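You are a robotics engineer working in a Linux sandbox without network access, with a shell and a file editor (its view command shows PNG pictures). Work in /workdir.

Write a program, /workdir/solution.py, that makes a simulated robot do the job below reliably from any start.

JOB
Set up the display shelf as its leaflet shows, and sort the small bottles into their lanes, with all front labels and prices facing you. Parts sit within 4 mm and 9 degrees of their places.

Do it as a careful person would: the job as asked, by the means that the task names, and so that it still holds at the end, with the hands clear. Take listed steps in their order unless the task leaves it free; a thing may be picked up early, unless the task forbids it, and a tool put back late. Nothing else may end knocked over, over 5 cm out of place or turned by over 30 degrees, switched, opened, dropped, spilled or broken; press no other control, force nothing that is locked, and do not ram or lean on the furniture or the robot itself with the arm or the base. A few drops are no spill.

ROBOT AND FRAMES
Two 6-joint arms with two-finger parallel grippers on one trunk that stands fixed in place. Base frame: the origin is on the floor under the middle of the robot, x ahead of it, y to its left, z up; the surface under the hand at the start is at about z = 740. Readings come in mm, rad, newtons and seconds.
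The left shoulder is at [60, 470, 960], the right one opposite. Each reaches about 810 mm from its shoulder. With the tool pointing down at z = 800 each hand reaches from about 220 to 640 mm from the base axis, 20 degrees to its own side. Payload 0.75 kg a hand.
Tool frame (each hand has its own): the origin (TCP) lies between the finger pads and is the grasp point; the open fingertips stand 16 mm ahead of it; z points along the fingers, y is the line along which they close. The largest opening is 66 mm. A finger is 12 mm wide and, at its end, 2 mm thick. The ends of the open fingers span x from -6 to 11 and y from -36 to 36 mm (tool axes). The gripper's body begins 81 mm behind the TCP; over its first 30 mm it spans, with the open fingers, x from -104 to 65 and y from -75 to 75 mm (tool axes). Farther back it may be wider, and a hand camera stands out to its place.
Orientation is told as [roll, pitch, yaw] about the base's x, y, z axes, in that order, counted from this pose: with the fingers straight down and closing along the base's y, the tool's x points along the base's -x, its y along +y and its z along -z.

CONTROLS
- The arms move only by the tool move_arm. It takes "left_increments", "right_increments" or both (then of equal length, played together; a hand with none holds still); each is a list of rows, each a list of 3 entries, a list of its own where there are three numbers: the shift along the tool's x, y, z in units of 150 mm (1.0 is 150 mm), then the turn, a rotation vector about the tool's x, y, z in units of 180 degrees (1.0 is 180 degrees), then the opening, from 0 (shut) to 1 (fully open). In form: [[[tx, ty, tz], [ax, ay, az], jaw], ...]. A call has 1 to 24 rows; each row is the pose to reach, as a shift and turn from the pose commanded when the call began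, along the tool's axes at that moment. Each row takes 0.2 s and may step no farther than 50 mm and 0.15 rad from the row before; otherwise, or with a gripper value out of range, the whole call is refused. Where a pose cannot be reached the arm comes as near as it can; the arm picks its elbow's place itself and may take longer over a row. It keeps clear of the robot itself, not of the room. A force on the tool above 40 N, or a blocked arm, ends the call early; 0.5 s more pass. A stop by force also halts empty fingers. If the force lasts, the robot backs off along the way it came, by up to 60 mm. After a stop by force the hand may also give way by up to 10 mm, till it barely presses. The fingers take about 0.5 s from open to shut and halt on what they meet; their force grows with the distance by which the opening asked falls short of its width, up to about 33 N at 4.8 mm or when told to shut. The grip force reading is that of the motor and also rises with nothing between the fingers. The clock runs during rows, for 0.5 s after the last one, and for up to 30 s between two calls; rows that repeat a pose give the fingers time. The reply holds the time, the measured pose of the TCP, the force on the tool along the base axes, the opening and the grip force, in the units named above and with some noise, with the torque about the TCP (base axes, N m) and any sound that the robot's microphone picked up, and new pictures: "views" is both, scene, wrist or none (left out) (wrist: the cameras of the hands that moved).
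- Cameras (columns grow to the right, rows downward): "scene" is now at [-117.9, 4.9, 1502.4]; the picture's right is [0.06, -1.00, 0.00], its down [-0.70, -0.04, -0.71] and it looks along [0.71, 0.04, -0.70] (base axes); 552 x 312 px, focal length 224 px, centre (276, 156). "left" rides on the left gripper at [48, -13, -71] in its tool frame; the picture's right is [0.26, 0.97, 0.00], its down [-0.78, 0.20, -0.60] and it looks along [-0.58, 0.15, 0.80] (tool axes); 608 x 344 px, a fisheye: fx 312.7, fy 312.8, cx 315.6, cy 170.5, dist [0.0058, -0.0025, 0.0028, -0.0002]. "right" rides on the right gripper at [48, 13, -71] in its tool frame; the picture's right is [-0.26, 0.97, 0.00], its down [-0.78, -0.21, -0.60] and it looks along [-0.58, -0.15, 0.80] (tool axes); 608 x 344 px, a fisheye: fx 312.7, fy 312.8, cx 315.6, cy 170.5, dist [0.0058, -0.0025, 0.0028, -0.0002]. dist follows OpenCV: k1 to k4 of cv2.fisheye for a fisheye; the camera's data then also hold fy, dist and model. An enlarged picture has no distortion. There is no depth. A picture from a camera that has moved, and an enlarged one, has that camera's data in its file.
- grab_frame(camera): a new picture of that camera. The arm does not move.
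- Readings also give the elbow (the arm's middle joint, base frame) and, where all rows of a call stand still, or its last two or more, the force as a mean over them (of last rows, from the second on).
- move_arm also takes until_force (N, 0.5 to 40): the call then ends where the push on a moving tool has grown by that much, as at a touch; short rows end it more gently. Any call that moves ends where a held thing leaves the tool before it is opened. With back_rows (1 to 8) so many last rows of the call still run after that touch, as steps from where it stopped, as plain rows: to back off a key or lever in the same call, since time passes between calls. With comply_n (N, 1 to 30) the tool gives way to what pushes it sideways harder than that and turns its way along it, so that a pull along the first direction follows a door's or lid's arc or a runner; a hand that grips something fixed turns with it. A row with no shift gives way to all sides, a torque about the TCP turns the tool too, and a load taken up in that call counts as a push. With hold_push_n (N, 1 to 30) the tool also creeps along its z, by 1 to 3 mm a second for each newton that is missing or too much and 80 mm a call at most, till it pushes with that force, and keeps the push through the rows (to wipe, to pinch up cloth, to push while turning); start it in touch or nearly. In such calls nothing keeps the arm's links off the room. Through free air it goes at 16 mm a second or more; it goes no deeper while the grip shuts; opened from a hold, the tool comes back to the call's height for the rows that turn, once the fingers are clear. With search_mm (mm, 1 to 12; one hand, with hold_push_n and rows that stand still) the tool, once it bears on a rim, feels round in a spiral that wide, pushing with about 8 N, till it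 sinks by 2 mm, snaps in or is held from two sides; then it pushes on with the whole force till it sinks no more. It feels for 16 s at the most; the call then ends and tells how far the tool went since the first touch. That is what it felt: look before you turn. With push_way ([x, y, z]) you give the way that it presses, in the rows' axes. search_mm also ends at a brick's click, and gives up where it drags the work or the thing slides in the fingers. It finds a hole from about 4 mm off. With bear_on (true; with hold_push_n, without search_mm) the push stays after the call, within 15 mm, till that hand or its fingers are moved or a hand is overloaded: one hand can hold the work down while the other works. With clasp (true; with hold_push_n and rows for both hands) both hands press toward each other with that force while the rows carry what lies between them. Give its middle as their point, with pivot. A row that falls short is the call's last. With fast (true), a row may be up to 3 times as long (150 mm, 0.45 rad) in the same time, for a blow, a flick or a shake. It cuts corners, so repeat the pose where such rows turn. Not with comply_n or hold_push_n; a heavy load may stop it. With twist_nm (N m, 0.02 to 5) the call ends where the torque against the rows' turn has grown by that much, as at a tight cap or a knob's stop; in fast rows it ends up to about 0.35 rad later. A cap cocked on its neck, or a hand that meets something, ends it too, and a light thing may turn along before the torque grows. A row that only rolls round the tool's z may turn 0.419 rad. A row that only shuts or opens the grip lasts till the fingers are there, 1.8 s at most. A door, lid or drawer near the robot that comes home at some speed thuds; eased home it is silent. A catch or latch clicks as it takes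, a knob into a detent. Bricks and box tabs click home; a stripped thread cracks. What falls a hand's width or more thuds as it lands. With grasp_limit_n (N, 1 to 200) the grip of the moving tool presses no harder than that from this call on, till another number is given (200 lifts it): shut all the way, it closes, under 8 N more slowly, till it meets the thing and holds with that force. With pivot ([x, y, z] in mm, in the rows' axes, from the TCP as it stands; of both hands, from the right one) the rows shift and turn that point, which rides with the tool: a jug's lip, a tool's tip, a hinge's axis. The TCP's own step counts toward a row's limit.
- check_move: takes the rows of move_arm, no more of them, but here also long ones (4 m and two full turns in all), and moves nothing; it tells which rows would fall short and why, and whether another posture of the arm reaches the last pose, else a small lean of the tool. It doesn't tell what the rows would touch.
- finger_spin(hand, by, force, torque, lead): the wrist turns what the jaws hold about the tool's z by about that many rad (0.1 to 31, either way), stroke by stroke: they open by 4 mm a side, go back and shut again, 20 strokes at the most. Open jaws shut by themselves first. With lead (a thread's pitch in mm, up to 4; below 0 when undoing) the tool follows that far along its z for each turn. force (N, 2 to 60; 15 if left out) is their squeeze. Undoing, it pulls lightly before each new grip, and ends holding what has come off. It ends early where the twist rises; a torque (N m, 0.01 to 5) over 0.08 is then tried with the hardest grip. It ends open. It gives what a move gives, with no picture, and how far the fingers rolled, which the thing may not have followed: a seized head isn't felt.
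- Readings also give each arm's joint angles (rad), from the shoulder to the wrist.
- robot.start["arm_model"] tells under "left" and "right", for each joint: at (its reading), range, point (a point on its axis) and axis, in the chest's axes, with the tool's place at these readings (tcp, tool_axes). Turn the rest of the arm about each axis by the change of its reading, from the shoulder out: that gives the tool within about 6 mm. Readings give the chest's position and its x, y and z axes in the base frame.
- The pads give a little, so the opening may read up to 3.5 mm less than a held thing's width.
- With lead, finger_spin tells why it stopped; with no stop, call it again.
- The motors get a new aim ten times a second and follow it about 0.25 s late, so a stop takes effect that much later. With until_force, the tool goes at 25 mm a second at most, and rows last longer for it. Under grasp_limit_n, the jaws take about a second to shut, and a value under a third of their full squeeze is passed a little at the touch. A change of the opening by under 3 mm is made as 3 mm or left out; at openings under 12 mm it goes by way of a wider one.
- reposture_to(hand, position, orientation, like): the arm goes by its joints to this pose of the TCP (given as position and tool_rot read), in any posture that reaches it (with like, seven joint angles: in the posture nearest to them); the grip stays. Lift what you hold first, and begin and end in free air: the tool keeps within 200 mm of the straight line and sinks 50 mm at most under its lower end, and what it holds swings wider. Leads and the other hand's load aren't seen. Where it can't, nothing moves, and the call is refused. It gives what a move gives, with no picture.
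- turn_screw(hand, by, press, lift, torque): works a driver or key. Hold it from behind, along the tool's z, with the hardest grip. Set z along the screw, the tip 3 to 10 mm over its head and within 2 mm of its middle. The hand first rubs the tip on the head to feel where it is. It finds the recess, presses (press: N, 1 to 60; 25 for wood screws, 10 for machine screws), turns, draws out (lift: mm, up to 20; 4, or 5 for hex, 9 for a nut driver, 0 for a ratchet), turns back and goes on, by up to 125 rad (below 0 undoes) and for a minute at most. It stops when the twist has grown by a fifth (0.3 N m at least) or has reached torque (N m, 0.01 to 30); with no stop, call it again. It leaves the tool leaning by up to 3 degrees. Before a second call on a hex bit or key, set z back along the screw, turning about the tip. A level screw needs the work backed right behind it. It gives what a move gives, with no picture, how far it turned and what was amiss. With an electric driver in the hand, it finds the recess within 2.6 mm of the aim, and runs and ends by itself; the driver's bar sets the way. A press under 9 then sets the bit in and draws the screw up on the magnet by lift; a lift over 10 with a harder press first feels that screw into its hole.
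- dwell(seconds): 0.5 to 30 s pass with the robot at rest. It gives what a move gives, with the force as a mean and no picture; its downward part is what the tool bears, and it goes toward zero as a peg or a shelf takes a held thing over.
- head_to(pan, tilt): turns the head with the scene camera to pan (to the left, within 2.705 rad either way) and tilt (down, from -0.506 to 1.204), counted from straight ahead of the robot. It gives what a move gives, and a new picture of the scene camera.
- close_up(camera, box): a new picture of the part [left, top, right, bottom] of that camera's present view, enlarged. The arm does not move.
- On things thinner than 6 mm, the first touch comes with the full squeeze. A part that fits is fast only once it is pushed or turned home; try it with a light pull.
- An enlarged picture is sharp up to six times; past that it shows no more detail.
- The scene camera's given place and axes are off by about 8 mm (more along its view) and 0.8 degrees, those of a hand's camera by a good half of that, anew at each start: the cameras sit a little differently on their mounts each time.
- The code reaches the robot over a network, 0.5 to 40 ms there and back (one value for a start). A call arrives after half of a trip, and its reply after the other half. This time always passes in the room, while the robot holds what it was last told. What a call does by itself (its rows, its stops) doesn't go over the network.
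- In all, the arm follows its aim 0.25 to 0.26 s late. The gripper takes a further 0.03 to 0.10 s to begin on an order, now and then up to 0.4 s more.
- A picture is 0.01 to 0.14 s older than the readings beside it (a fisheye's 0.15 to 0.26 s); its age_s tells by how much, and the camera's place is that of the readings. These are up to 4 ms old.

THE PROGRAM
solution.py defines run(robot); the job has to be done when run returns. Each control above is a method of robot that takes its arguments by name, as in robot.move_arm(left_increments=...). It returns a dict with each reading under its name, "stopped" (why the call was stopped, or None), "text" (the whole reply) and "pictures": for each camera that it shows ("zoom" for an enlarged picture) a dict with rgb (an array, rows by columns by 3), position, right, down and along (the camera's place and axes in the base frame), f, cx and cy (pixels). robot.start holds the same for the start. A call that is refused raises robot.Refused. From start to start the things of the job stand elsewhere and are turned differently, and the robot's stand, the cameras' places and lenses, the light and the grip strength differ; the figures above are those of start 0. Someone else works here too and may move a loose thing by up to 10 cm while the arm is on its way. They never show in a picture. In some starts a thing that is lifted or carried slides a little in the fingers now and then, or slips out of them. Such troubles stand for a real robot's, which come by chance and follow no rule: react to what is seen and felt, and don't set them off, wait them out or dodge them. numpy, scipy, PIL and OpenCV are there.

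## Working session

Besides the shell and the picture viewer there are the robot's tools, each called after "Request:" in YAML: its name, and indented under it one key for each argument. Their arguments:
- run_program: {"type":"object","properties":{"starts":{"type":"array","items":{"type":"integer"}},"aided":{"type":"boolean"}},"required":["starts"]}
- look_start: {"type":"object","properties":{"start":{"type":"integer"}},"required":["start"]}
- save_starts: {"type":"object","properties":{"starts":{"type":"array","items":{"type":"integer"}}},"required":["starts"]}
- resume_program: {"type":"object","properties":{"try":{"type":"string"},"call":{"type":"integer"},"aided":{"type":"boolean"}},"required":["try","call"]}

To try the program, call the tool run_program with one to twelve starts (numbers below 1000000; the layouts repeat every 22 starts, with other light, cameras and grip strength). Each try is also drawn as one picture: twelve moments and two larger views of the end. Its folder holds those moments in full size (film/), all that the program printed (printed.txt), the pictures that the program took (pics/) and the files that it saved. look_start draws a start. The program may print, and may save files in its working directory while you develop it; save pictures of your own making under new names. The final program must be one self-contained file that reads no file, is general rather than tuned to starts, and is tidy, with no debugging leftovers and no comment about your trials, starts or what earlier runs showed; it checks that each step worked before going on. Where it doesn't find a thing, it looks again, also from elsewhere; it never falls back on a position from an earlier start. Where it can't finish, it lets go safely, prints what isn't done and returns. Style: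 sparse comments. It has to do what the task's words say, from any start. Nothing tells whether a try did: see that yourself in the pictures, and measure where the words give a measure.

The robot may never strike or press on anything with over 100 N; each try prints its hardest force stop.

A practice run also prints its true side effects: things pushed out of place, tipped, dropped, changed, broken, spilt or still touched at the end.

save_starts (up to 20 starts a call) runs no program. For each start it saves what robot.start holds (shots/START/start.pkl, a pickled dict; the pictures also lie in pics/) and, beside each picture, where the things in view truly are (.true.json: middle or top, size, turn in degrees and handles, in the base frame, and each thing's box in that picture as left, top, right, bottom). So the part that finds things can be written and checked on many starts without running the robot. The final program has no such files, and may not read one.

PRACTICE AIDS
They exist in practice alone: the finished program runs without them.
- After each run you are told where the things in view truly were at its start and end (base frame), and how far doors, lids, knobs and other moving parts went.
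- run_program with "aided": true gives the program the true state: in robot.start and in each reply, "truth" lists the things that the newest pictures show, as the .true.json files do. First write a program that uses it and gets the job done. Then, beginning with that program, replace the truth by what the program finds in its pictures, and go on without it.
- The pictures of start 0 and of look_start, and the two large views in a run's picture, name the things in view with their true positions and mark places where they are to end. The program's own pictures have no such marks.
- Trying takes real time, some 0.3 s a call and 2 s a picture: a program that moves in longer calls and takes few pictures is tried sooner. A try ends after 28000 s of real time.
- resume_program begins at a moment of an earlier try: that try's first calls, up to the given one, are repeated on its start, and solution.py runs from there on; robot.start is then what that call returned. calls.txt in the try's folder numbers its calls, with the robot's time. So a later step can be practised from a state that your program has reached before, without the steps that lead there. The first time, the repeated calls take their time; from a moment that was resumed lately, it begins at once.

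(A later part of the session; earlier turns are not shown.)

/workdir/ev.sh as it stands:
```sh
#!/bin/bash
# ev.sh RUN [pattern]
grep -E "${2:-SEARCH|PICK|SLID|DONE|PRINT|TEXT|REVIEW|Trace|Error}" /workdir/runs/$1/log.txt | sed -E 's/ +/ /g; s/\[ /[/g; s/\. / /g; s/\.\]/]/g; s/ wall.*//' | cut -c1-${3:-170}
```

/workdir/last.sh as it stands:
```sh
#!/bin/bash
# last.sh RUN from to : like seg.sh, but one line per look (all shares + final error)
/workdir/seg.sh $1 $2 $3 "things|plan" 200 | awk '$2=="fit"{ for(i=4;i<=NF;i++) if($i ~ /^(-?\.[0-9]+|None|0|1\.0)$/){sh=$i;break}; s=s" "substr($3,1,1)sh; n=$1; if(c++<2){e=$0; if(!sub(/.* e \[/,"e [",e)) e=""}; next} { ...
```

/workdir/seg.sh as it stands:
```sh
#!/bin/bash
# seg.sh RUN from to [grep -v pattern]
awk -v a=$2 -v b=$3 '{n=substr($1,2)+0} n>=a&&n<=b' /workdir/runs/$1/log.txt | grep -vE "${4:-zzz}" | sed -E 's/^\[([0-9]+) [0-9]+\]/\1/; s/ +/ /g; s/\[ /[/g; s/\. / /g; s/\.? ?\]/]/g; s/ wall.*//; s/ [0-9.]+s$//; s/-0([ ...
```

View /workdir/runs/023_start223/film.png

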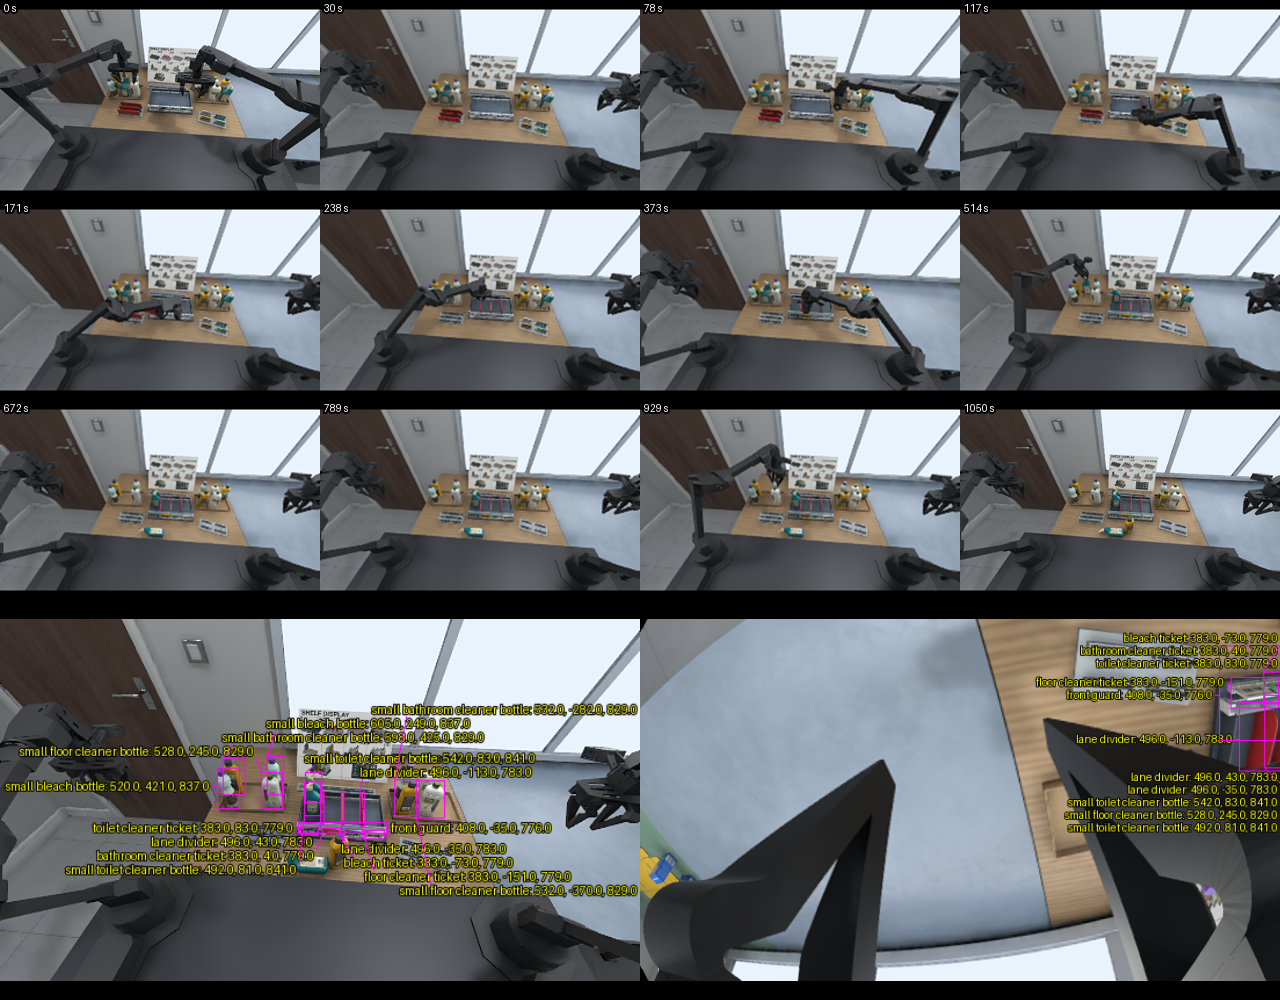

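```bash
cd /workdir; ./ev.sh 023_start223 | grep -v SEARCH | sed -n 15,48p | cut -c1-150; cat runs/023_start223/printed.txt | head -5 | cut -c1-200; cat dev/debug.py
```

```text
[318 411] DONE bleach ticket [-0.3 0.5 -0.1 -0 -0.1 0.2] est-true [8.5 4.6 0.5] yaw 0 tilt 0/0
[318 411] PICK right floor cleaner ticket [384 -292 748 0 0 -15] tool z [-0.05, -0.17, -0.98] x [-0.25, -0.95, 0.17] at [0 5 41] room 0.47
[343 438] DONE floor cleaner ticket [0.3 0.6 -0 -0 0.6 -0 ] est-true [9.6 4.6 0.6] yaw 0 tilt 1/0
[343 438] PICK left toilet cleaner [530 340 744 0 -0 8] tool z [0.13, -0.32, -0.94] x [0.37, -0.87, 0.34] at [-1 14 145] room 0.47
[391 494] DONE toilet cleaner [0.6 -0.2 -0 -0 -0.1 -0 ] est-true [8.1 4.1 -0.4] yaw -2 tilt 0/0
[391 494] PICK left toilet cleaner [608 342 744 0 0 -160] tool z [0.2, -0.17, -0.97] x [-0.74, 0.62, -0.26] at [-1 10 148] room 0.28
[424 538] DONE toilet cleaner [0.7 0.9 0.4 -0.1 -0.1 -0.7] est-true [8 2.6 -0.6] yaw 2 tilt 0/0
[424 538] PICK left toilet cleaner [271 140 740 -0 -0 -31] tool z [-0.01, -0.58, -0.82] x [-0.01, -0.82, 0.58] at [-3 15 144] room 0.33
[475 588] DONE toilet cleaner [-1.5 -1.4 -0 -0 -0 -2.7] est-true [8 4.4 -0.3] yaw -1 tilt 0/0
[475 588] PICK right toilet cleaner [542 -454 744 -0 -0 168] tool z [0.0, 0.0, -1.0] x [0.45, 0.89, 0.0] at [1 12 147] room 0.39
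[512 639] DONE toilet cleaner [-0.6 1.3 0.3 -0 -0.1 0.8]
[512 639] PICK left toilet cleaner [291 1 740 -0 -0 -59] tool z [-0.4, -0.41, -0.82] x [-0.57, -0.59, 0.57] at [-2 16 144] room 0.36
[525 662] TEXT stopped in row 6 (left hand): the held thing left the tool; the commanded pose is now the measured one ["left joints allow a turn about
[526 662] PRINT Trouble: the left arm stopped: stopped in row 6 (left hand): the held thing left the tool; the commanded pose is now the measured one.
[558 704] REVIEW 0.8/0 0.6/0 0.9/0 0.1/1 0.5/0 0.3/1 0.6/0 0.8/0 0.5/0 2.1/3 None None None None None None None None None None shelf [416.4 -30.1 740.
[558 704] PICK right toilet cleaner [659 -466 744 -0 -0 91] tool z [0.45, -0.12, -0.88] x [-0.85, 0.22, -0.47] at [0 9 148] room 0.36
[562 710] PRINT Trouble: the toilet cleaner is not where it was.
[593 758] REVIEW 0.9/0 0.6/0 1.0/0 0.1/1 0.5/0 0.3/1 0.6/0 0.8/0 0.6/0 2.1/3 None None None None None None None None None None shelf [416.5 -30.1 740.
[593 758] PRINT Trouble: no toilet cleaner can be brought in the front of lane 1.
[623 804] REVIEW 1.0/0 0.6/0 1.1/0 0.1/1 0.5/0 0.2/1 0.7/0 0.8/0 0.6/0 2.2/3 None None None None None None None None None None shelf [416.5 -30.1 740.
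[623 804] PRINT Trouble: no toilet cleaner can be brought in the front of lane 1.
[653 850] REVIEW 1.0/0 0.6/0 1.1/0 0.1/1 0.5/0 0.2/1 0.7/0 0.8/0 0.6/0 2.2/3 None None None None None None None None None None shelf [416.5 -30.1 740.
[653 850] PRINT Trouble: no toilet cleaner can be brought in the front of lane 1.
[681 889] REVIEW 1.1/0 0.6/0 1.1/0 0.2/1 0.5/0 0.3/1 0.7/0 0.9/0 0.6/0 2.2/3 None None None None None None None None None None shelf [416.6 -30.2 740.
[681 889] PICK left toilet cleaner [282 40 740 -0 -0 177] tool z [-0.06, 0.25, -0.97] x [0.21, -0.94, -0.26] at [0 7 148] room 0.14
[688 906] PRINT Trouble: the toilet cleaner is not where it was.
[719 955] REVIEW 1.1/0 0.7/0 1.1/1 0.2/1 0.5/0 0.2/1 0.7/0 0.9/0 0.6/0 2.2/3 None None None None None None None None None None shelf [416.6 -30.2 740.
[719 955] PRINT Trouble: no toilet cleaner can be brought in the front of lane 1.
[745 990] REVIEW 1.2/0 0.7/0 1.1/1 0.3/1 0.5/0 0.3/1 0.7/0 0.9/0 0.6/0 2.2/4 None None None None None None None None None None shelf [416.7 -30.3 740.
[745 990] PICK right bathroom cleaner [620 -453 744 -0 0 7] tool z [0.24, 0.1, -0.97] x [-0.89, -0.37, -0.26] at [2 0 166] room 0.31
[776 1032] DONE bathroom cleaner [0.7 -1.8 -0.1 -0 0.1 -0.5]
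[776 1032] PICK right toilet cleaner [662 -462 740 0 -0 -143] tool z [0.32, -0.13, -0.94] x [0.87, -0.36, 0.34] at [3 4 145] room 0.26
[781 1041] PRINT Trouble: the toilet cleaner is not where it was.
[781 1041] PRINT Stopped: the toilet cleaner does not get in the front of lane 1.
Stopped: the toilet cleaner does not get in the front of lane 1.
Not done: the toilet cleaner in the front of lane 1, the bathroom cleaner in the back of lane 2, the bathroom cleaner in the middle of lane 2, the bat


# ================================================================ dev only
import pickle, traceback, os, sys
np.set_printoptions(suppress=True, precision=1, linewidth=200)
_LOG = open('log.txt', 'w', buffering=1); _S = dict(n=0, t=0., truth=[], shots=0, site=None, t0=time.time())
os.makedirs('snap', exist_ok=True)
def dbg(*a): print('[%d %.0f]' % (_S['n'], _S['t']), *a, file=_LOG)
def lean_of(T): return np.arccos(np.clip(T[2, 2], -1, 1))
def six(T): return np.r_[T[:3, 3], turn_of(T) / DEG]
class Spy:
    def __init__(s, r): s.r, s.start, s.Refused = r, r.start, r.Refused
    def __getattr__(s, name):
        def call(**k):
            _S['n'] += 1
            r = getattr(s.r, name)(**k); _S['t'] = r.get('time', _S['t']); _S['last'] = r
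            if r.get('truth'): _S['truth'] = r['truth']
            if r.get('stopped') or any(w in r['text'] for w in ('reach', 'sound', 'thud', 'heard')): dbg('TEXT', r['stopped'], [l for l in r['text'].split('\n') if not l.startswith(('left_', 'right_', 'chest', 'head', 'time'))])
            return r
        return call
def true_err(part):
    c = apply(part.T, (0, 0, part.shape.high[2] / 2)); w = part.name.split()
    ts = [t for t in _S['truth'] if w[0] in t['name'] and ('ticket' in t['name']) == ('ticket' in part.name)]
    if not ts: return ''
    t = min(ts, key=lambda t: norm(c - t['centre']))
    if norm(c - t['centre']) > 25: return ''
    return 'est-true %s yaw %.0f tilt %.0f/%s' % (c - t['centre'], (yaw_of(part.T) / DEG - t['yaw'] - 90 + 180) % 360 - 180, lean_of(part.T) / DEG, t.get('tilt'))
def _wrap(cls, name, after=None, before=None):
    f = getattr(cls, name)
    def g(*a, **k):
        c = before(*a, **k) if before else None
        r = f(*a, **k)
        if after: after(c, r, *a, **k)
        return r
    setattr(cls, name, g)
def _snap(shot):
    s = _S['site']
    if s is None or not hasattr(shot, 'id'): return
    fr = list(s.fixtures.values()) + s.parts
    pickle.dump(dict(f=shot.f, centre=shot.centre, cam=shot.camera.T, name=shot.camera.name, things=[(t.name, t.T) for t in fr], truth=_S['truth'], q={a.side: (a.hand.q, a.way, a.camera.local, a.shoulder) for a in s.arms},
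        arms=[(a.side, a.hand.T, a.width, [T for _, T in a.bodies()], fr.index(a.held) if a.held in fr else None) for a in s.arms]), open('snap/%d.pkl' % shot.id, 'wb'))
def _shot(c, shot, site, *a, **k):
    _S['site'] = site; shot.id = _S['n'] if shot.size[0] < 700 else 10000 + _S['n']
    cv2.imwrite('snap/%d.png' % shot.id, shot.rgb[..., ::-1].astype(np.uint8)); _snap(shot)
_wrap(Site, 'close_up', _shot); _wrap(Site, 'overview', _shot)
_fit = fit
def fit(shot, things, bodies, least, keep=True):
    A = inv(shot.camera.T) @ things[0].T; C = shot.camera.T; t = time.process_time()
    r = _fit(shot, things, bodies, least)
    d = six(inv(A) @ inv(shot.camera.T) @ things[0].T) if len(things) == 1 else six(inv(C) @ shot.camera.T)
    if keep:
        dbg('   fit', shot.camera.name, things[0].name if len(things) == 1 else '%d things' % len(things), r and round(r, 2), *(['FAIL'] if r is None or r < least else [d]), true_err(things[0]) if isinstance(things[0], Part) else '', '%.1fs' % (time.process_time() - t))
        _snap(shot)
    return r
def _go(c, r, arm, goal, pace=1., free=True, **k):
    dbg('      go', arm.side, goal[:3, 3].round(), 'err', arm.hand.T[:3, 3] - goal[:3, 3], turn_of(arm.hand.T @ inv(goal)) / DEG, 'w', arm.width, '' if free else 'F%s' % _S['last'].get(arm.side + '_force'))
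_wrap(Arm, 'go', _go)
_wrap(Arm, 'grip', lambda c, r, arm, o, *a, **k: dbg('   grip', arm.side, o, arm.width, _S['last'].get(arm.side + '_finger_force'), 'shift', six(inv(c) @ arm.hand.T)), lambda arm, *a, **k: arm.hand.T)
_wrap(Handler, 'pick', None, lambda job, arm, part, grasp: dbg('PICK', arm.side, part.name, six(part.T).round(), 'tool z', (part.T @ grasp)[:3, 2].round(2).tolist(), 'x', (part.T @ grasp)[:3, 0].round(2).tolist(), 'at', grasp[:3, 3].round(), 'room %.2f' % arm.solve((part.T @ grasp)[None])[1][0]))
_wrap(Handler, 'carry', None, lambda job, arm, seat: dbg('CARRY', arm.side, arm.held.name, six(seat.T).round()))
_wrap(Handler, 'put', None, lambda job, arm, seat: dbg('  put'))
_wrap(Handler, 'look_at_held', lambda L, r, job, arm: (apart(L, arm.held.local)[0] > 4 or apart(L, arm.held.local)[1] > .05) and dbg('SLID', six(inv(L) @ arm.held.local)), lambda job, arm: arm.held.local)
_wrap(Handler, 'release', lambda p, r, job, arm, seat: dbg('DONE', p.name, six(inv(seat.T) @ p.T), true_err(p), 'wall %.0f cpu %.0f' % (time.time() - _S['t0'], time.process_time())),
      lambda job, arm, seat: dbg('   release', foot_error(arm.held, seat).ravel(), six(inv(seat.T) @ arm.held.T)[3:]) or arm.held)
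_wrap(Job, 'plan', lambda t, h, job, part, *a: dbg('  plan', part.name, h and round(h.cost, 1), '%.1fs' % (time.process_time() - t)), lambda *a: time.process_time())
_wrap(Site, 'read_label', lambda y, r, s, shot, p: dbg('   label %.0f doubt %.0f' % ((yaw_of(p.T) - y) / DEG, p.doubt / DEG)), lambda s, shot, p: yaw_of(p.T))
_wrap(Site, 'search', lambda c, r, s, v: dbg('SEARCH', v.id, r, len(s.fixtures), {k.name for k in STOCK if s.lacks(k)}, s.order))
def _rev(c, r, job):
    dbg('REVIEW', ' '.join('%s' % (s.part and '%.1f/%.0f' % min((apart(s.part.T @ pose(z=s.part.shape.high[2] / 2), e.T @ pose(z=s.part.shape.high[2] / 2))[0].round(1), apart(s.part.T, e.T)[1] / DEG) for e in both_ways(s.kind, [s.seat]))) for s in job.steps), 'shelf', six(job.site.fixtures['shelf'].T))
_wrap(Job, 'review', _rev)
_print = print
def print(*a, **k):
    if 'file' not in k: dbg('PRINT', *a)
    if 'file' in k or not str(a[0]).startswith('Trouble'): _print(*(str(x)[:2000 if k else 150] for x in a), **k)
_run = run
def run(robot):
    try: _run(Spy(robot))
    except Exception: dbg(traceback.format_exc()); _print(traceback.format_exc()[-400:])
```

```bash
cd /workdir; ./last.sh 023_start223 495 560 170
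```

```text
495 s.78 r.56 s.78 r.62 s.78 r.61 
496 go right [361 -220 937] err [-.6 .6 1.2] [0 -.1 .1] w 24.2 
497 go right [301 5 916] err [.2 -.5 -.3] [-.1 .4 .1] w 24.2 
497 go right [301 5 916] err [.2 -.5 -.3] [-.1 .4 .1] w 24.2 
499 s.6 r.59 s.61 r.63 s.64 r.58 
499 put
500 go right [302 5 890] err [.6 -.7 -.3] [-.1 -.3 -.1] w 24.2 
502 s.59 r.58 s.61 r.6 s.61 r.6 
503 go right [302 5 890] err [.8 -.2 -.7] [-.2 -.2 .2] w 24.2 
504 go right [302 5 890] err [.7 -.4 -.4] [-.1 .3 -.1] w 24.2 
505 go right [302 5 880] err [.9 .9 6] [.4 -.1 -.3] w 24.2 F[.6, 1.2, 12.5]
507 s.6 r.62 s.6 r.66 s.61 r.63 
507 release [-.4 1.3 2 -.4 1.3 2] [-.2 0 -.2]
508 go right [303 6 886] err [.1 .2 -.2] [.1 -.1 -.1] w 24.2 F[2.3, 4.0, 12.3]
509 grip right 48 48.2 .0 shift [.5 -.5 5.2 .4 .4 0]
510 go right [303 6 938] err [-.6 -1.6 -7.4] [-.4 .1 -.3] w 48.2 
512 s.65 r.65 s.66 r.68 s.67 r.73 
512 DONE toilet [-.6 1.3 .3 0 -.1 .8]
512 PICK left toilet [291 1 740 0 0 -59] tool z [-.4, -.41, -.82] x [-.57, -.59, .57] at [-2 16 144] room .36
513 go right [303 4 946] err [.4 -.5 -3.1] [-.3 -.1 .1] w 48.2 
514 go right [250 -540 1080] err [-.3 .9 2.6] [.1 -.3 .2] w 48.2 
516 go left [303 11 951] err [4.6 1 -7.5] [.4 .4 .3] w 47.6 
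517 go left [303 11 936] err [.9 1.2 -2.2] [.1 .2 .1] w 47.6 
519 s.7 l.73 s.69 l.74 s.69 l.74 
520 go left [303 11 884] err [-.4 -1.1 -.8] [0 0 .1] w 47.6 
521 grip left 18 24.1 32.9 shift [-.4 .4 .6 -.1 0 .3]
522 go left [302 10 913] err [-1.3 -.6 -5.3] [.5 .4 0] w 24.1 F[1.4, -1.6, -7.5]
524 s.71 l.67 s.71 l.67 s.71 l.66 
524 CARRY left toilet [454 87 757 0 0 0]
525 TEXT stopped in row 6 (left hand): the held thing left the tool; the commanded pose is now the measured one ["left joints allow a turn about the tool's z of: [4.538, 
526 PRINT Trouble: the left arm stopped: stopped in row 6 (left hand): the held thing left the tool; the commanded pose is now the measured one.
527 grip left 18 18.2 .1 shift [.2 0 -.1 .1 0 0]
528 grip left 48 48.2 .0 shift [.1 .1 -.3 0 0 0]
529 go left [300 9 1020] err [-.6 .7 -4.7] [.5 .3 .1] w 48.2 
530 go left [300 9 1030] err [.7 -.3 -.6] [0 -.2 -.1] w 48.2 
531 go left [250 540 1080] err [-2.1 -1.6 4.3] [.4 -1 .2] w 48.2 
533 s.87 s.87 s.79 s.8 s.91 s.93 e [9.7 5.1 -.4] yaw 0 tilt 0/0
533 label 2 doubt 9
534 s.81 s.82 s.9 s.9 s.96 s.96 s.81 s.82 s.88 s.87 s.84 s.86 s.93 
534 label 0 doubt 24
535 s.86 s.85 s.94 s.91 s.95 s.88 s.89 s.97 s.89 s.9 e [7.9 5.2 1.5] yaw 0 tilt 1/0
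535 label 1 doubt 4
548 s.9 s.91 s.97 s.37 s.22 s.15 s.25 s.24 s.23 s.26 s.21 s.21 s.32 s.21 s.28 s.33 s.31 s.31 s.38 s.2 s.35 s.23 s.33 s.25 s.36 s.2 s.57 s.34 s.22 s.2 s.26 s.26 s.23 s.25 
548 SEARCH 10540 False 7 {'toilet'} [0 1 2 3]
549 go left [480 420 1040] err [.9 .3 -4.1] [-.4 .6 .1] w 48.2 
550 l.2 l.29 l.28 l.31 l.15 l.15 lNone l.31 l.13 l.43 l.19 l.24 lNone l.2 l.38 lNone l.35 l.24 l.2 l.29 l.28 l.31 l.15 l.15 lNone l.31 l.13 l.43 l.19 l.24 lNone l.2 l.38 
550 SEARCH 550 False 7 {'toilet'} [0 1 2 3]
551 go left [440 200 1040] err [-.5 -1.2 -3] [.3 -.1 -.3] w 48.2 
552 l.4 l.31 l.29 l.22 l.24 l.29 l.3 l.45 l.47 l.54 l.43 l.43 lNone lNone lNone lNone lNone lNone l.4 l.31 l.29 l.22 l.24 l.29 l.3 l.45 l.47 l.54 l.43 l.43 lNone lNone lN
552 SEARCH 552 False 7 {'toilet'} [0 1 2 3]
553 go left [280 300 1040] err [.1 .2 3.1] [-.3 -.5 0] w 48.2 
554 l.25 l.3 l.26 l.25 l.32 l.22 lNone lNone lNone lNone lNone lNone l.16 l.1 l.02 l.12 l.19 l.09 l.16 l.24 l.22 l.25 l.23 l.16 l.25 l.3 l.26 l.25 l.32 l.22 lNone lNone l
554 SEARCH 554 False 7 {'toilet'} [0 1 2 3]
555 go left [250 540 1080] err [-.4 .9 -.8] [-.2 .3 -.1] w 48.2 
557 go right [480 -420 1040] err [-.1 1.2 -1.2] [.1 0 -.1] w 48.2 
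558 r.49 r.62 r.51 r.45 rNone r.27 rNone rNone rNone rNone rNone rNone r.5 r.31 r.16 r.35 r.3 r.22 r.49 r.62 r.51 r.45 rNone r.27 r.68 r.34 
558 SEARCH 558 True 7 set() [0 1 2 3]
558 REVIEW .8/0 .6/0 .9/0 .1/1 .5/0 .3/1 .6/0 .8/0 .5/0 2.1/3 None None None None None None None None None None shelf [416.4 -30.1 740.1 0 0 .3]
558 PICK right toilet [659 -466 744 0 0 91] tool z [.45, -.12, -.88] x [-.85, .22, -.47] at [0 9 148] room .36
559 go right [650 -466 959] err [-1 1.2 -3] [.2 .8 -.1] w 48.2 
560 go right [650 -466 944] err [-1.2 -1.7 -1.9] [-.2 .1 -.1] w 48.2 
```

```bash
cd /workdir; cat src/f_site.py
```

```text
# ---------------------------------------------------------------- what stands where

UPRIGHT = spread(1, 1, 0.02, 0.005, 0.005, 1)
SLOT_PLAY, BOTTLE_PLAY = spread(0.7, 0.7, 0.2, 0.1, 3, 0.6), spread(300, 300, 0.3, 0.1, 0.1, 300)
SLOT_APPROACH, TABLE_APPROACH = [(0, 0, 30), (0, 0, 17)], [(0, 0, 30), (0, 0, 6)]
LANE_APPROACH = [(-25, -10, 75), (-5, 0, 66), (-5, 0, 19), (0, 0, 17), (0, 0, 4)]
SHELF_SLOTS = {
    "divider stand": ([pose(DIVIDER_X, y - LANE / 2, DECK) @ about("z", np.pi / 2) for y in LANES[:-1]],
                      [(-5, 0, 46), (-4, 0, 16), (-0.5, 0, 15)]),
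    "guard stand": ([pose(0, 0, DECK)], [(-3, 0, 72), (-1, 0, 42), (0, 0, 29)]),
    "ticket stand": ([pose(TICKET_X, y, DECK) for y in LANES], SLOT_APPROACH)}
ROUND_TURNS = np.arange(-180, 180, 1.5) * DEG


class Part(Frame):
    """A loose thing of the job. Its doubt is how unsure the turn of a round one is."""

    def __init__(self, belief, kind, local, sigma, parent=None):
        super().__init__(belief, local, sigma, parent, kind.shape, kind.name)
        self.kind, self.doubt, self.origin = kind, np.pi, None


def turns_on(z, degrees):
    return [pose(z=z) @ about("z", angle * DEG) for angle in degrees]


def inside_any(things, shape, T):
    middle = apply(T, shape.corners.mean(0))
    spots = [(apply(inv(thing.T), middle), thing.shape) for thing in things]
    return any(((spot > other.low - 8) & (spot < other.high + 8)).all() for spot, other in spots)


class Site:
    """The estimate of the work place, and the looks that keep it up to date."""

    def __init__(self, robot):
        self.robot, self.belief = robot, Belief()
        self.arms = [Arm(robot, side, self.belief) for side in ("left", "right")]
        self.lenses = dict(robot.start["pictures"], **robot.head_to(pan=0.08, tilt=0.82)["pictures"])
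        self.camera = Frame(self.belief, camera_pose(self.lenses["scene"]), spread(6, 6, 10, 0.6, 0.6, 0.6),
                            name="scene")
        self.fixtures, self.parts, self.order, self.bare, self.shelved = {}, [], None, [], set()

    def things(self, *but):
        return [thing for thing in [*self.fixtures.values(), *self.parts] if thing not in but]

    def bodies(self, camera, but=None):
        found = [(thing.shape, thing.T) for thing in self.things(but)] + [(PLATFORM, np.eye(4))]
        for arm in self.arms:
            found += [(arm.hand.shape, arm.hand.T)] + ([] if camera is arm.camera else arm.bodies())
        return found

    def landmarks(self):
        return [fixture for name, fixture in self.fixtures.items() if name == "shelf" or name in STANDS]

    def lacks(self, kind):
        return STOCK.count(kind) - sum(part.kind is kind for part in self.parts)

    def slots(self, kind):
        """The seats that take a kind of plate: those of the shelf, from the left, then those of its stand."""
        name = next(name for name in STANDS if kind in STANDS[name][2])
        places, approach = SHELF_SLOTS[name]
        seats = [Seat(self.fixtures.get("shelf"), place, approach, SLOT_PLAY) for place in places]
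        seats += [Seat(self.fixtures.get(name), pose(x, y, STAND_FLOOR), SLOT_APPROACH, SLOT_PLAY)
                  for x, y in STANDS[name][3]]
        return [seat for seat in seats if seat.holder]

    def is_free(self, T, but=None):
        return all(apart(part.T, T)[0] > 15 for part in self.parts if part is not but)

    def close_up(self, camera, box):
        picture = self.robot.close_up(camera=camera.name, box=[int(round(side)) for side in box])["pictures"]["zoom"]
        return Shot(picture, camera)

    def scene_box(self, points):
        whole = Shot(self.lenses["scene"], self.camera)
        pixels = whole.pixels(apply(inv(self.camera.T), points))
        size = whole.size * np.clip((np.ptp(pixels, axis=0) / whole.size).max(), 1 / 6, 1)
        return np.clip((pixels.min(0) + pixels.max(0) - size) / 2, 0, whole.size - size), size

    def scene_shot(self, *things, border=12):
        points = np.vstack([apply(thing.T, thing.shape.skin[::3]) for thing in things])
        corner, size = self.scene_box(np.vstack([points + border, points - border]))
        self.camera.loosen(spread(0.08, 0.08, 0.15, 0.006, 0.006, 0.006))
        return self.close_up(self.camera, np.r_[corner, corner + size])

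    def closer(self, view, thing, border=25):
        return self.scene_shot(thing, border=border) if view.camera is self.camera else view

    def hand_shot(self, arm):
        """A wide view past the fingers; the pause lets the camera's delay pass."""
        time.sleep(0.25)
        lens = self.lenses[arm.side]
        box = np.array([-0.74, -0.32, 0.74, -0.14]) * lens["f"] + 2 * [lens["cx"], lens["cy"]]
        return self.close_up(arm.camera, box)

    def hand_look(self, arm):
        """A hand's picture, after it has corrected that hand's pose by the landmarks in it."""
        shot = self.hand_shot(arm)
        if self.landmarks():
            self.fit(shot, self.landmarks(), 0.55)
        return shot

    def overview(self):
        """One picture of the whole table, joined from four enlarged ones."""
        corner, size = self.scene_box(np.array(list(itertools.product((300, 760), (-480, 660), (720, 930)))))
        tiles = [self.close_up(self.camera, np.r_[corner + size * 0.49 * at, corner + size * (0.51 + 0.49 * at)])
                 for at in np.array([(0, 0), (1, 0), (0, 1), (1, 1)])]
        first = tiles[0]
        joined = np.full((*(first.size[::-1] * 1.94).astype(int), 3), np.nan, np.float32)
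        for tile in tiles:
            scale = first.f / tile.f
            placed = cv2.warpAffine(tile.rgb, np.c_[np.eye(2) * scale, first.centre - tile.centre * scale],
                                    joined.shape[1::-1], borderValue=3 * [np.nan])
            both = np.isfinite(joined + placed)
            joined = np.where(np.isnan(joined), placed * (joined[both].sum() + 1) / (placed[both].sum() + 1), joined)
        cx, cy = first.centre + 0.5
        return Shot(dict(rgb=np.nan_to_num(joined), f=first.f, cx=cx, cy=cy), self.camera)

    def fit(self, shot, things, least=0.45):
        return fit(shot, things, lambda: self.bodies(shot.camera), least)

    def surface(self, shot, part):
        return shot.surface([(part.shape, part.T)] + self.bodies(shot.camera, part))

    def spot(self, shots, part, wider, centre=np.eye(4), least=0.45):
        """Fits a part to pictures, if need be ever farther from its estimate. None means that it is hidden."""
        before, best, kept = self.belief.save(), 0.0, None
        for reach, needed in ((0, least), (1, 0.55), (3, 0.6)):
            part.loosen(wider * reach, centre)
            shares = [share for share in [self.fit(shot, [part], 0.52) for shot in shots] if share is not None]
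            if not reach:
                views = len(shares)
            if not views:
                return None
            share = sum(shares) / max(views, len(shares))
            possible = self.is_free(part.T, part) and (isinstance(part.parent, Hand) or part.T[2, 2] > np.cos(16 * DEG))
            if possible and share > max(needed, best + 0.03 * reach):
                best, kept = share, self.belief.save()
            self.belief.restore(before)
            if best > 0.92 - 0.2 * reach:
                break
        if kept:
            self.belief.restore(kept)
            for shot in shots if part.kind.round else []:
                self.read_label(shot, part)
        return bool(kept)

    def read_label(self, shot, part):
        """Turns a round bottle's estimate as its label shows, weighed against what was known."""
        points, tone = self.surface(shot, part)
        square = (unit(points * (1, 1, 0)) * unit(apply(inv(part.T), shot.camera.T[:3, 3]) - points)).sum(1) > 0.2
        odds = label_odds(part.shape, points[square], tone[square], ROUND_TURNS)
        odds *= np.exp(-0.5 * (ROUND_TURNS / part.doubt) ** 2) + 1e-4
        turn = ROUND_TURNS[odds.argmax()]
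        part.spin(turn)
        part.doubt = max(np.sqrt(np.average(2 - 2 * np.cos(ROUND_TURNS - turn), weights=odds)), 4 * DEG)

    def read_price(self, shot, ticket):
        """Turns a ticket's estimate round unless its printed side is where the picture has it."""
        points, tone = self.surface(shot, ticket)
        price = tone[(np.abs(points[:, 1:] - (0, 23.5)) < (24, 7.5)).all(1)].mean(1)
        if len(price) > 30 and (price.std() > 0.15) != (apply(inv(ticket.T), shot.camera.T[:3, 3])[0] < 0):
            ticket.spin(np.pi)

    def search(self, view):
        """Looks in a view for all that is not found yet; tells whether everything now is."""
        if "shelf" not in self.fixtures:
            self.find_fixture(view, "shelf", SHELF, range(-42, 43, 3))
        if "leaflet" not in self.fixtures:
            self.find_leaflet(view)
        self.find_bottles(view)
        for name, (_, _, kinds, _) in STANDS.items():
            if any(map(self.lacks, kinds)):
                self.find_stand(view, name)
                self.find_plates(view, kinds, self.fixtures.get(name))
                if self.shelved.intersection(kinds):
                    self.find_plates(view, kinds, self.fixtures["shelf"])
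        if view.camera is self.camera:
            self.find_bare_table(view)
        return {"shelf", "leaflet"} <= set(self.fixtures) and not any(map(self.lacks, STOCK))

    def find_fixture(self, view, name, shape, degrees):
        """Adds a fixture at the best fitting of the places that look like it; gives the picture that confirms it."""
        places = [T for _, T in detect(view, shape, turns_on(TABLE_Z, degrees), 25)
                  if not inside_any(self.fixtures.values(), shape, T)]
        before, best = self.belief.save(), (0.3, None)
        fixture = self.fixtures[name] = Frame(self.belief, np.eye(4), UPRIGHT, None, shape, name)
        start = self.belief.save()
        for T in places[:6]:
            fixture.reset(T, UPRIGHT * (12, 12, 1, 1, 1, 6))
            share = self.fit(view, [fixture], 0.3) or 0
            if share > best[0] + 0.05:
                best = share, self.belief.save()
            self.belief.restore(start)
        if best[1]:
            self.belief.restore(best[1])
            fixture.loosen(UPRIGHT)
            shot = self.closer(view, fixture)
            if (self.fit(shot, [fixture]) or 0) > 0.6:
                return shot
        del self.fixtures[name]
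        return self.belief.restore(before)

    def find_leaflet(self, view):
        """Finds the leaflet, and reads the order of the lanes from its plan."""
        shot = self.find_fixture(view, "leaflet", LEAFLET, range(-30, 31, 3))
        if shot:
            page = inv(shot.camera.T) @ self.fixtures["leaflet"].T @ LEAFLET_PAGE
            cell = np.array([(0, y, z + row) for y in range(-8, 9) for z in range(-5, 6) for row in PLAN_ROWS])
            lanes = [shot.colours(shot.pixels(apply(page, cell + (0, y, 0)))).mean(0) for y in PLAN_LANES]
            tops = [np.average([colour for _, colour in kind.shape.lofts[:2]], 0, (3, 1)) for kind in BOTTLES]
            misses = log_colour(np.array(lanes))[:, None] - log_colour(np.array(tops))
            self.order = linear_sum_assignment(misses.var(2) + 0.1 * misses.mean(2) ** 2)[1]

    def find_stand(self, view, name):
        """Searches for a stand, unless it still is where it was."""
        (_, _, kinds, slots), stand = STANDS[name], self.fixtures.get(name)
        if stand:
            if (self.fit(self.closer(view, stand), [stand]) or 1) > 0.4:
                return
            self.parts = [part for part in self.parts if part.parent is not stand]
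            del self.fixtures[name]
        bare = stand_shape(*STANDS[name])
        plates = [loft for x, y in slots for loft in moved(kinds[0].shape.lofts, x, y, STAND_FLOOR)]
        full = self.lacks(kinds[0]) == len(slots)
        filled = Shape(*bare.lofts, *((rings, colour if full else None) for rings, colour in plates), slack=bare.slack)
        if self.find_fixture(view, name, filled, np.arange(-90, 90, 500 / bare.high[1])):
            self.fixtures[name].shape = bare

    def find_plates(self, view, kinds, holder):
        """Tries the missing ones of these kinds in a holder's free slots, matched to them by colour."""
        missing = [kind for kind in dict.fromkeys(kinds) for _ in range(self.lacks(kind))]
        seats = [seat for seat in self.slots(kinds[0]) if seat.holder is holder and self.is_free(seat.T)]
        shot = missing and seats and self.closer(view, holder, 55)
        while missing and seats:
            bodies = [(kinds[0].shape, seat.T) for seat in seats]
            faces = [shot.surface([body] + bodies + self.bodies(shot.camera)) for body in bodies]
            pairs = linear_sum_assignment([[colour_misfit(kind.shape, *face) for kind in missing] for face in faces])
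            parts = [Part(self.belief, missing[k], seats[at].local, SLOT_PLAY, holder) for at, k in zip(*pairs)]
            seats = [seat for at, seat in enumerate(seats) if at not in pairs[0]]
            self.parts += parts
            for part in parts:
                if not self.spot([shot], part, SLOT_PLAY):
                    self.parts.remove(part)
                    continue
                missing.remove(part.kind)
                if part.kind in TICKETS:
                    self.read_price(shot, part)

    def find_bottles(self, view):
        known, rests = len(self.parts), turns_on(TABLE_Z + TRAY_FLOOR, range(0, 360, 30))
        places = [(kind, *at) for kind in filter(self.lacks, BOTTLES) for at in detect(view, kind.shape, rests, 5)]
        for least in (0.66, 0.56):
            for kind, _, T in sorted(places, key=lambda place: -place[1]):
                if self.lacks(kind) and not inside_any(self.parts, kind.shape, T):
                    poses = [T @ turn for turn in turns_on(0, (0,) if kind.round else range(0, 360, 60))]
                    self.try_part(view, kind, poses, spread(7, 7, 0.5, 0.02, 0.02, 1 if kind.round else 18), least)
        found = self.parts[known:]
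        for part in found:
            group = [other for other in found if apart(other.T, part.T)[0] < 220]
            if len(group) > 4 and not inside_any(self.fixtures.values(), TRAY, part.T):
                feet = np.array([other.T[:2, 3] for other in group])
                across = np.linalg.svd(feet - feet.mean(0))[2][1]
                T = pose(*feet.mean(0), TABLE_Z) @ about("z", np.arctan2(across[1], across[0]))
                tray = Frame(self.belief, T, UPRIGHT * (5, 5, 1, 1, 1, 3), None, TRAY, f"tray {len(self.fixtures)}")
                self.fixtures[tray.name] = tray
                self.fit(self.closer(view, tray), [tray], 0.3)
        for part in found:
            self.parts.remove(part)
            turns = turns_on(self.floor_at(part.T) - part.T[2, 3], (0,) if part.kind.round else (0, 180))
            self.try_part(view, part.kind, [part.T @ turn for turn in turns], spread(4, 4, 0.5, 0.02, 0.02, 6), 0.5)

    def floor_at(self, T):
        for fixture in self.fixtures.values():
            spot, shape = (inv(fixture.T) @ T)[:2, 3], fixture.shape
            if shape in (TRAY, SHELF) and ((spot > shape.low[:2]) & (spot < shape.high[:2])).all():
                return TABLE_Z + (TRAY_FLOOR if shape is TRAY else DECK)
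        return TABLE_Z

    def try_part(self, view, kind, poses, sigma, least):
        """Adds a part at the best of some rough poses, if enough of its edges show there."""
        before = self.belief.save()
        part = Part(self.belief, kind, poses[0], sigma)
        self.parts.append(part)
        shot, outcomes = self.closer(view, part), []
        start = self.belief.save()
        for T in poses:
            part.reset(T, sigma)
            share = self.fit(shot, [part]) or 0
            if share > least and not inside_any(self.parts[:-1], kind.shape, part.T):
                misfit = colour_misfit(kind.shape, *self.surface(shot, part))
                outcomes.append((share - 0.5 * misfit, self.belief.save()))
            self.belief.restore(start)
        if not outcomes:
            self.parts.remove(part)
            return self.belief.restore(before)
        self.belief.restore(max(outcomes, key=lambda outcome: outcome[0])[1])
        if kind.round:
            self.read_label(shot, part)

    def find_bare_table(self, view):
        """Places before the shelf that show the table's wood all round."""
        places = np.array(list(itertools.product(range(230, 351, 20), range(-300, 301, 20), [TABLE_Z])))
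        patch = np.array(list(itertools.product(range(-40, 41, 10), range(-40, 41, 10), [0])))
        pixels = view.pixels(apply(inv(view.camera.T), places[:, None] + patch))
        wood = likeness(view.colours(pixels, balanced(view.rgb)), WOOD) > 0.15
        self.bare = places[wood.mean(1) > 0.9]
```

```bash
cd /workdir; for r in runs/01[5-9]* runs/02*; do [ -f $r/log.txt ] || continue; awk -v r=$(basename $r) '/PICK/{p=$0; n++} / go /{g=$0} /TEXT.*left the tool/{print r, "pick#" n, p, "|", $4,$5,$6,$7}' $r/log.txt; done | sed -E 's/ +/ /g; s/\[ /[/g; s/\. / /g; s/\.\]/]/g; s/PICK//; s/ x \[[^]]*\]//; s/room [0-9.]+//; s/ cleaner//; s/stopped in//' | cut -c1-150
```

```text
018_start145 pick#18 [730 900]  right bathroom [508 -190 744 0 -0 -175] tool z [0.08, 0.46, -0.88] at [0 0 166]  |  row 7
018_start145 pick#22 [867 1070]  left bleach [618 316 744 0 0 -72] tool z [0.23, -0.68, -0.69] at [-3 0 181]  |  row 8
019_start168 pick#13 [489 597]  left toilet [290 -0 740 0 0 -61] tool z [-0.3, -0.49, -0.82] at [-3 15 144]  |  row 8
019_start174 pick#18 [700 834]  left bleach [511 517 744 0 -0 144] tool z [0.06, 0.57, -0.82] at [-3 6 178]  |  row 8
022_start165 pick#16 [653 801]  right bathroom [600 -326 744 -0 -0 3] tool z [0.63, 0.7, -0.34] at [-4 -4 164]  |  row 8
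022_start165 pick#19 [753 921]  left bathroom [291 0 740 0 -0 -180] tool z [0.0, -0.0, -1.0] at [-3 1 165]  |  row 8
022_start177 pick#16 [613 748]  right bathroom [609 -382 744 -0 0 6] tool z [0.5, 0.63, -0.59] at [-3 -3 165]  |  row 8
022_start177 pick#17 [640 779]  right bathroom [609 -381 744 -0 0 6] tool z [0.51, 0.63, -0.59] at [-3 -3 165]  |  row 7
022_start177 pick#20 [731 883]  left bathroom [289 2 740 0 0 -118] tool z [-0.12, -0.23, -0.97] at [2 0 166]  |  row 7
022_start181 pick#22 [879 1103]  right floor [522 -227 744 -0 0 -9] tool z [0.32, 0.74, -0.59] at [-1 0 168]  |  row 8
022_start181 pick#25 [1009 1244]  right floor [490 -13 757 0 0 -1] tool z [0.78, 0.2, -0.59] at [-3 3 168]  |  row 4
023_start220 pick#26 [1021 1261]  right floor [290 -1 740 -0 -0 92] tool z [-0.13, 0.45, -0.88] at [-0 4 169]  |  row 8
023_start223 pick#13 [512 639]  left toilet [291 1 740 -0 -0 -59] tool z [-0.4, -0.41, -0.82] at [-2 16 144]  |  row 6
```

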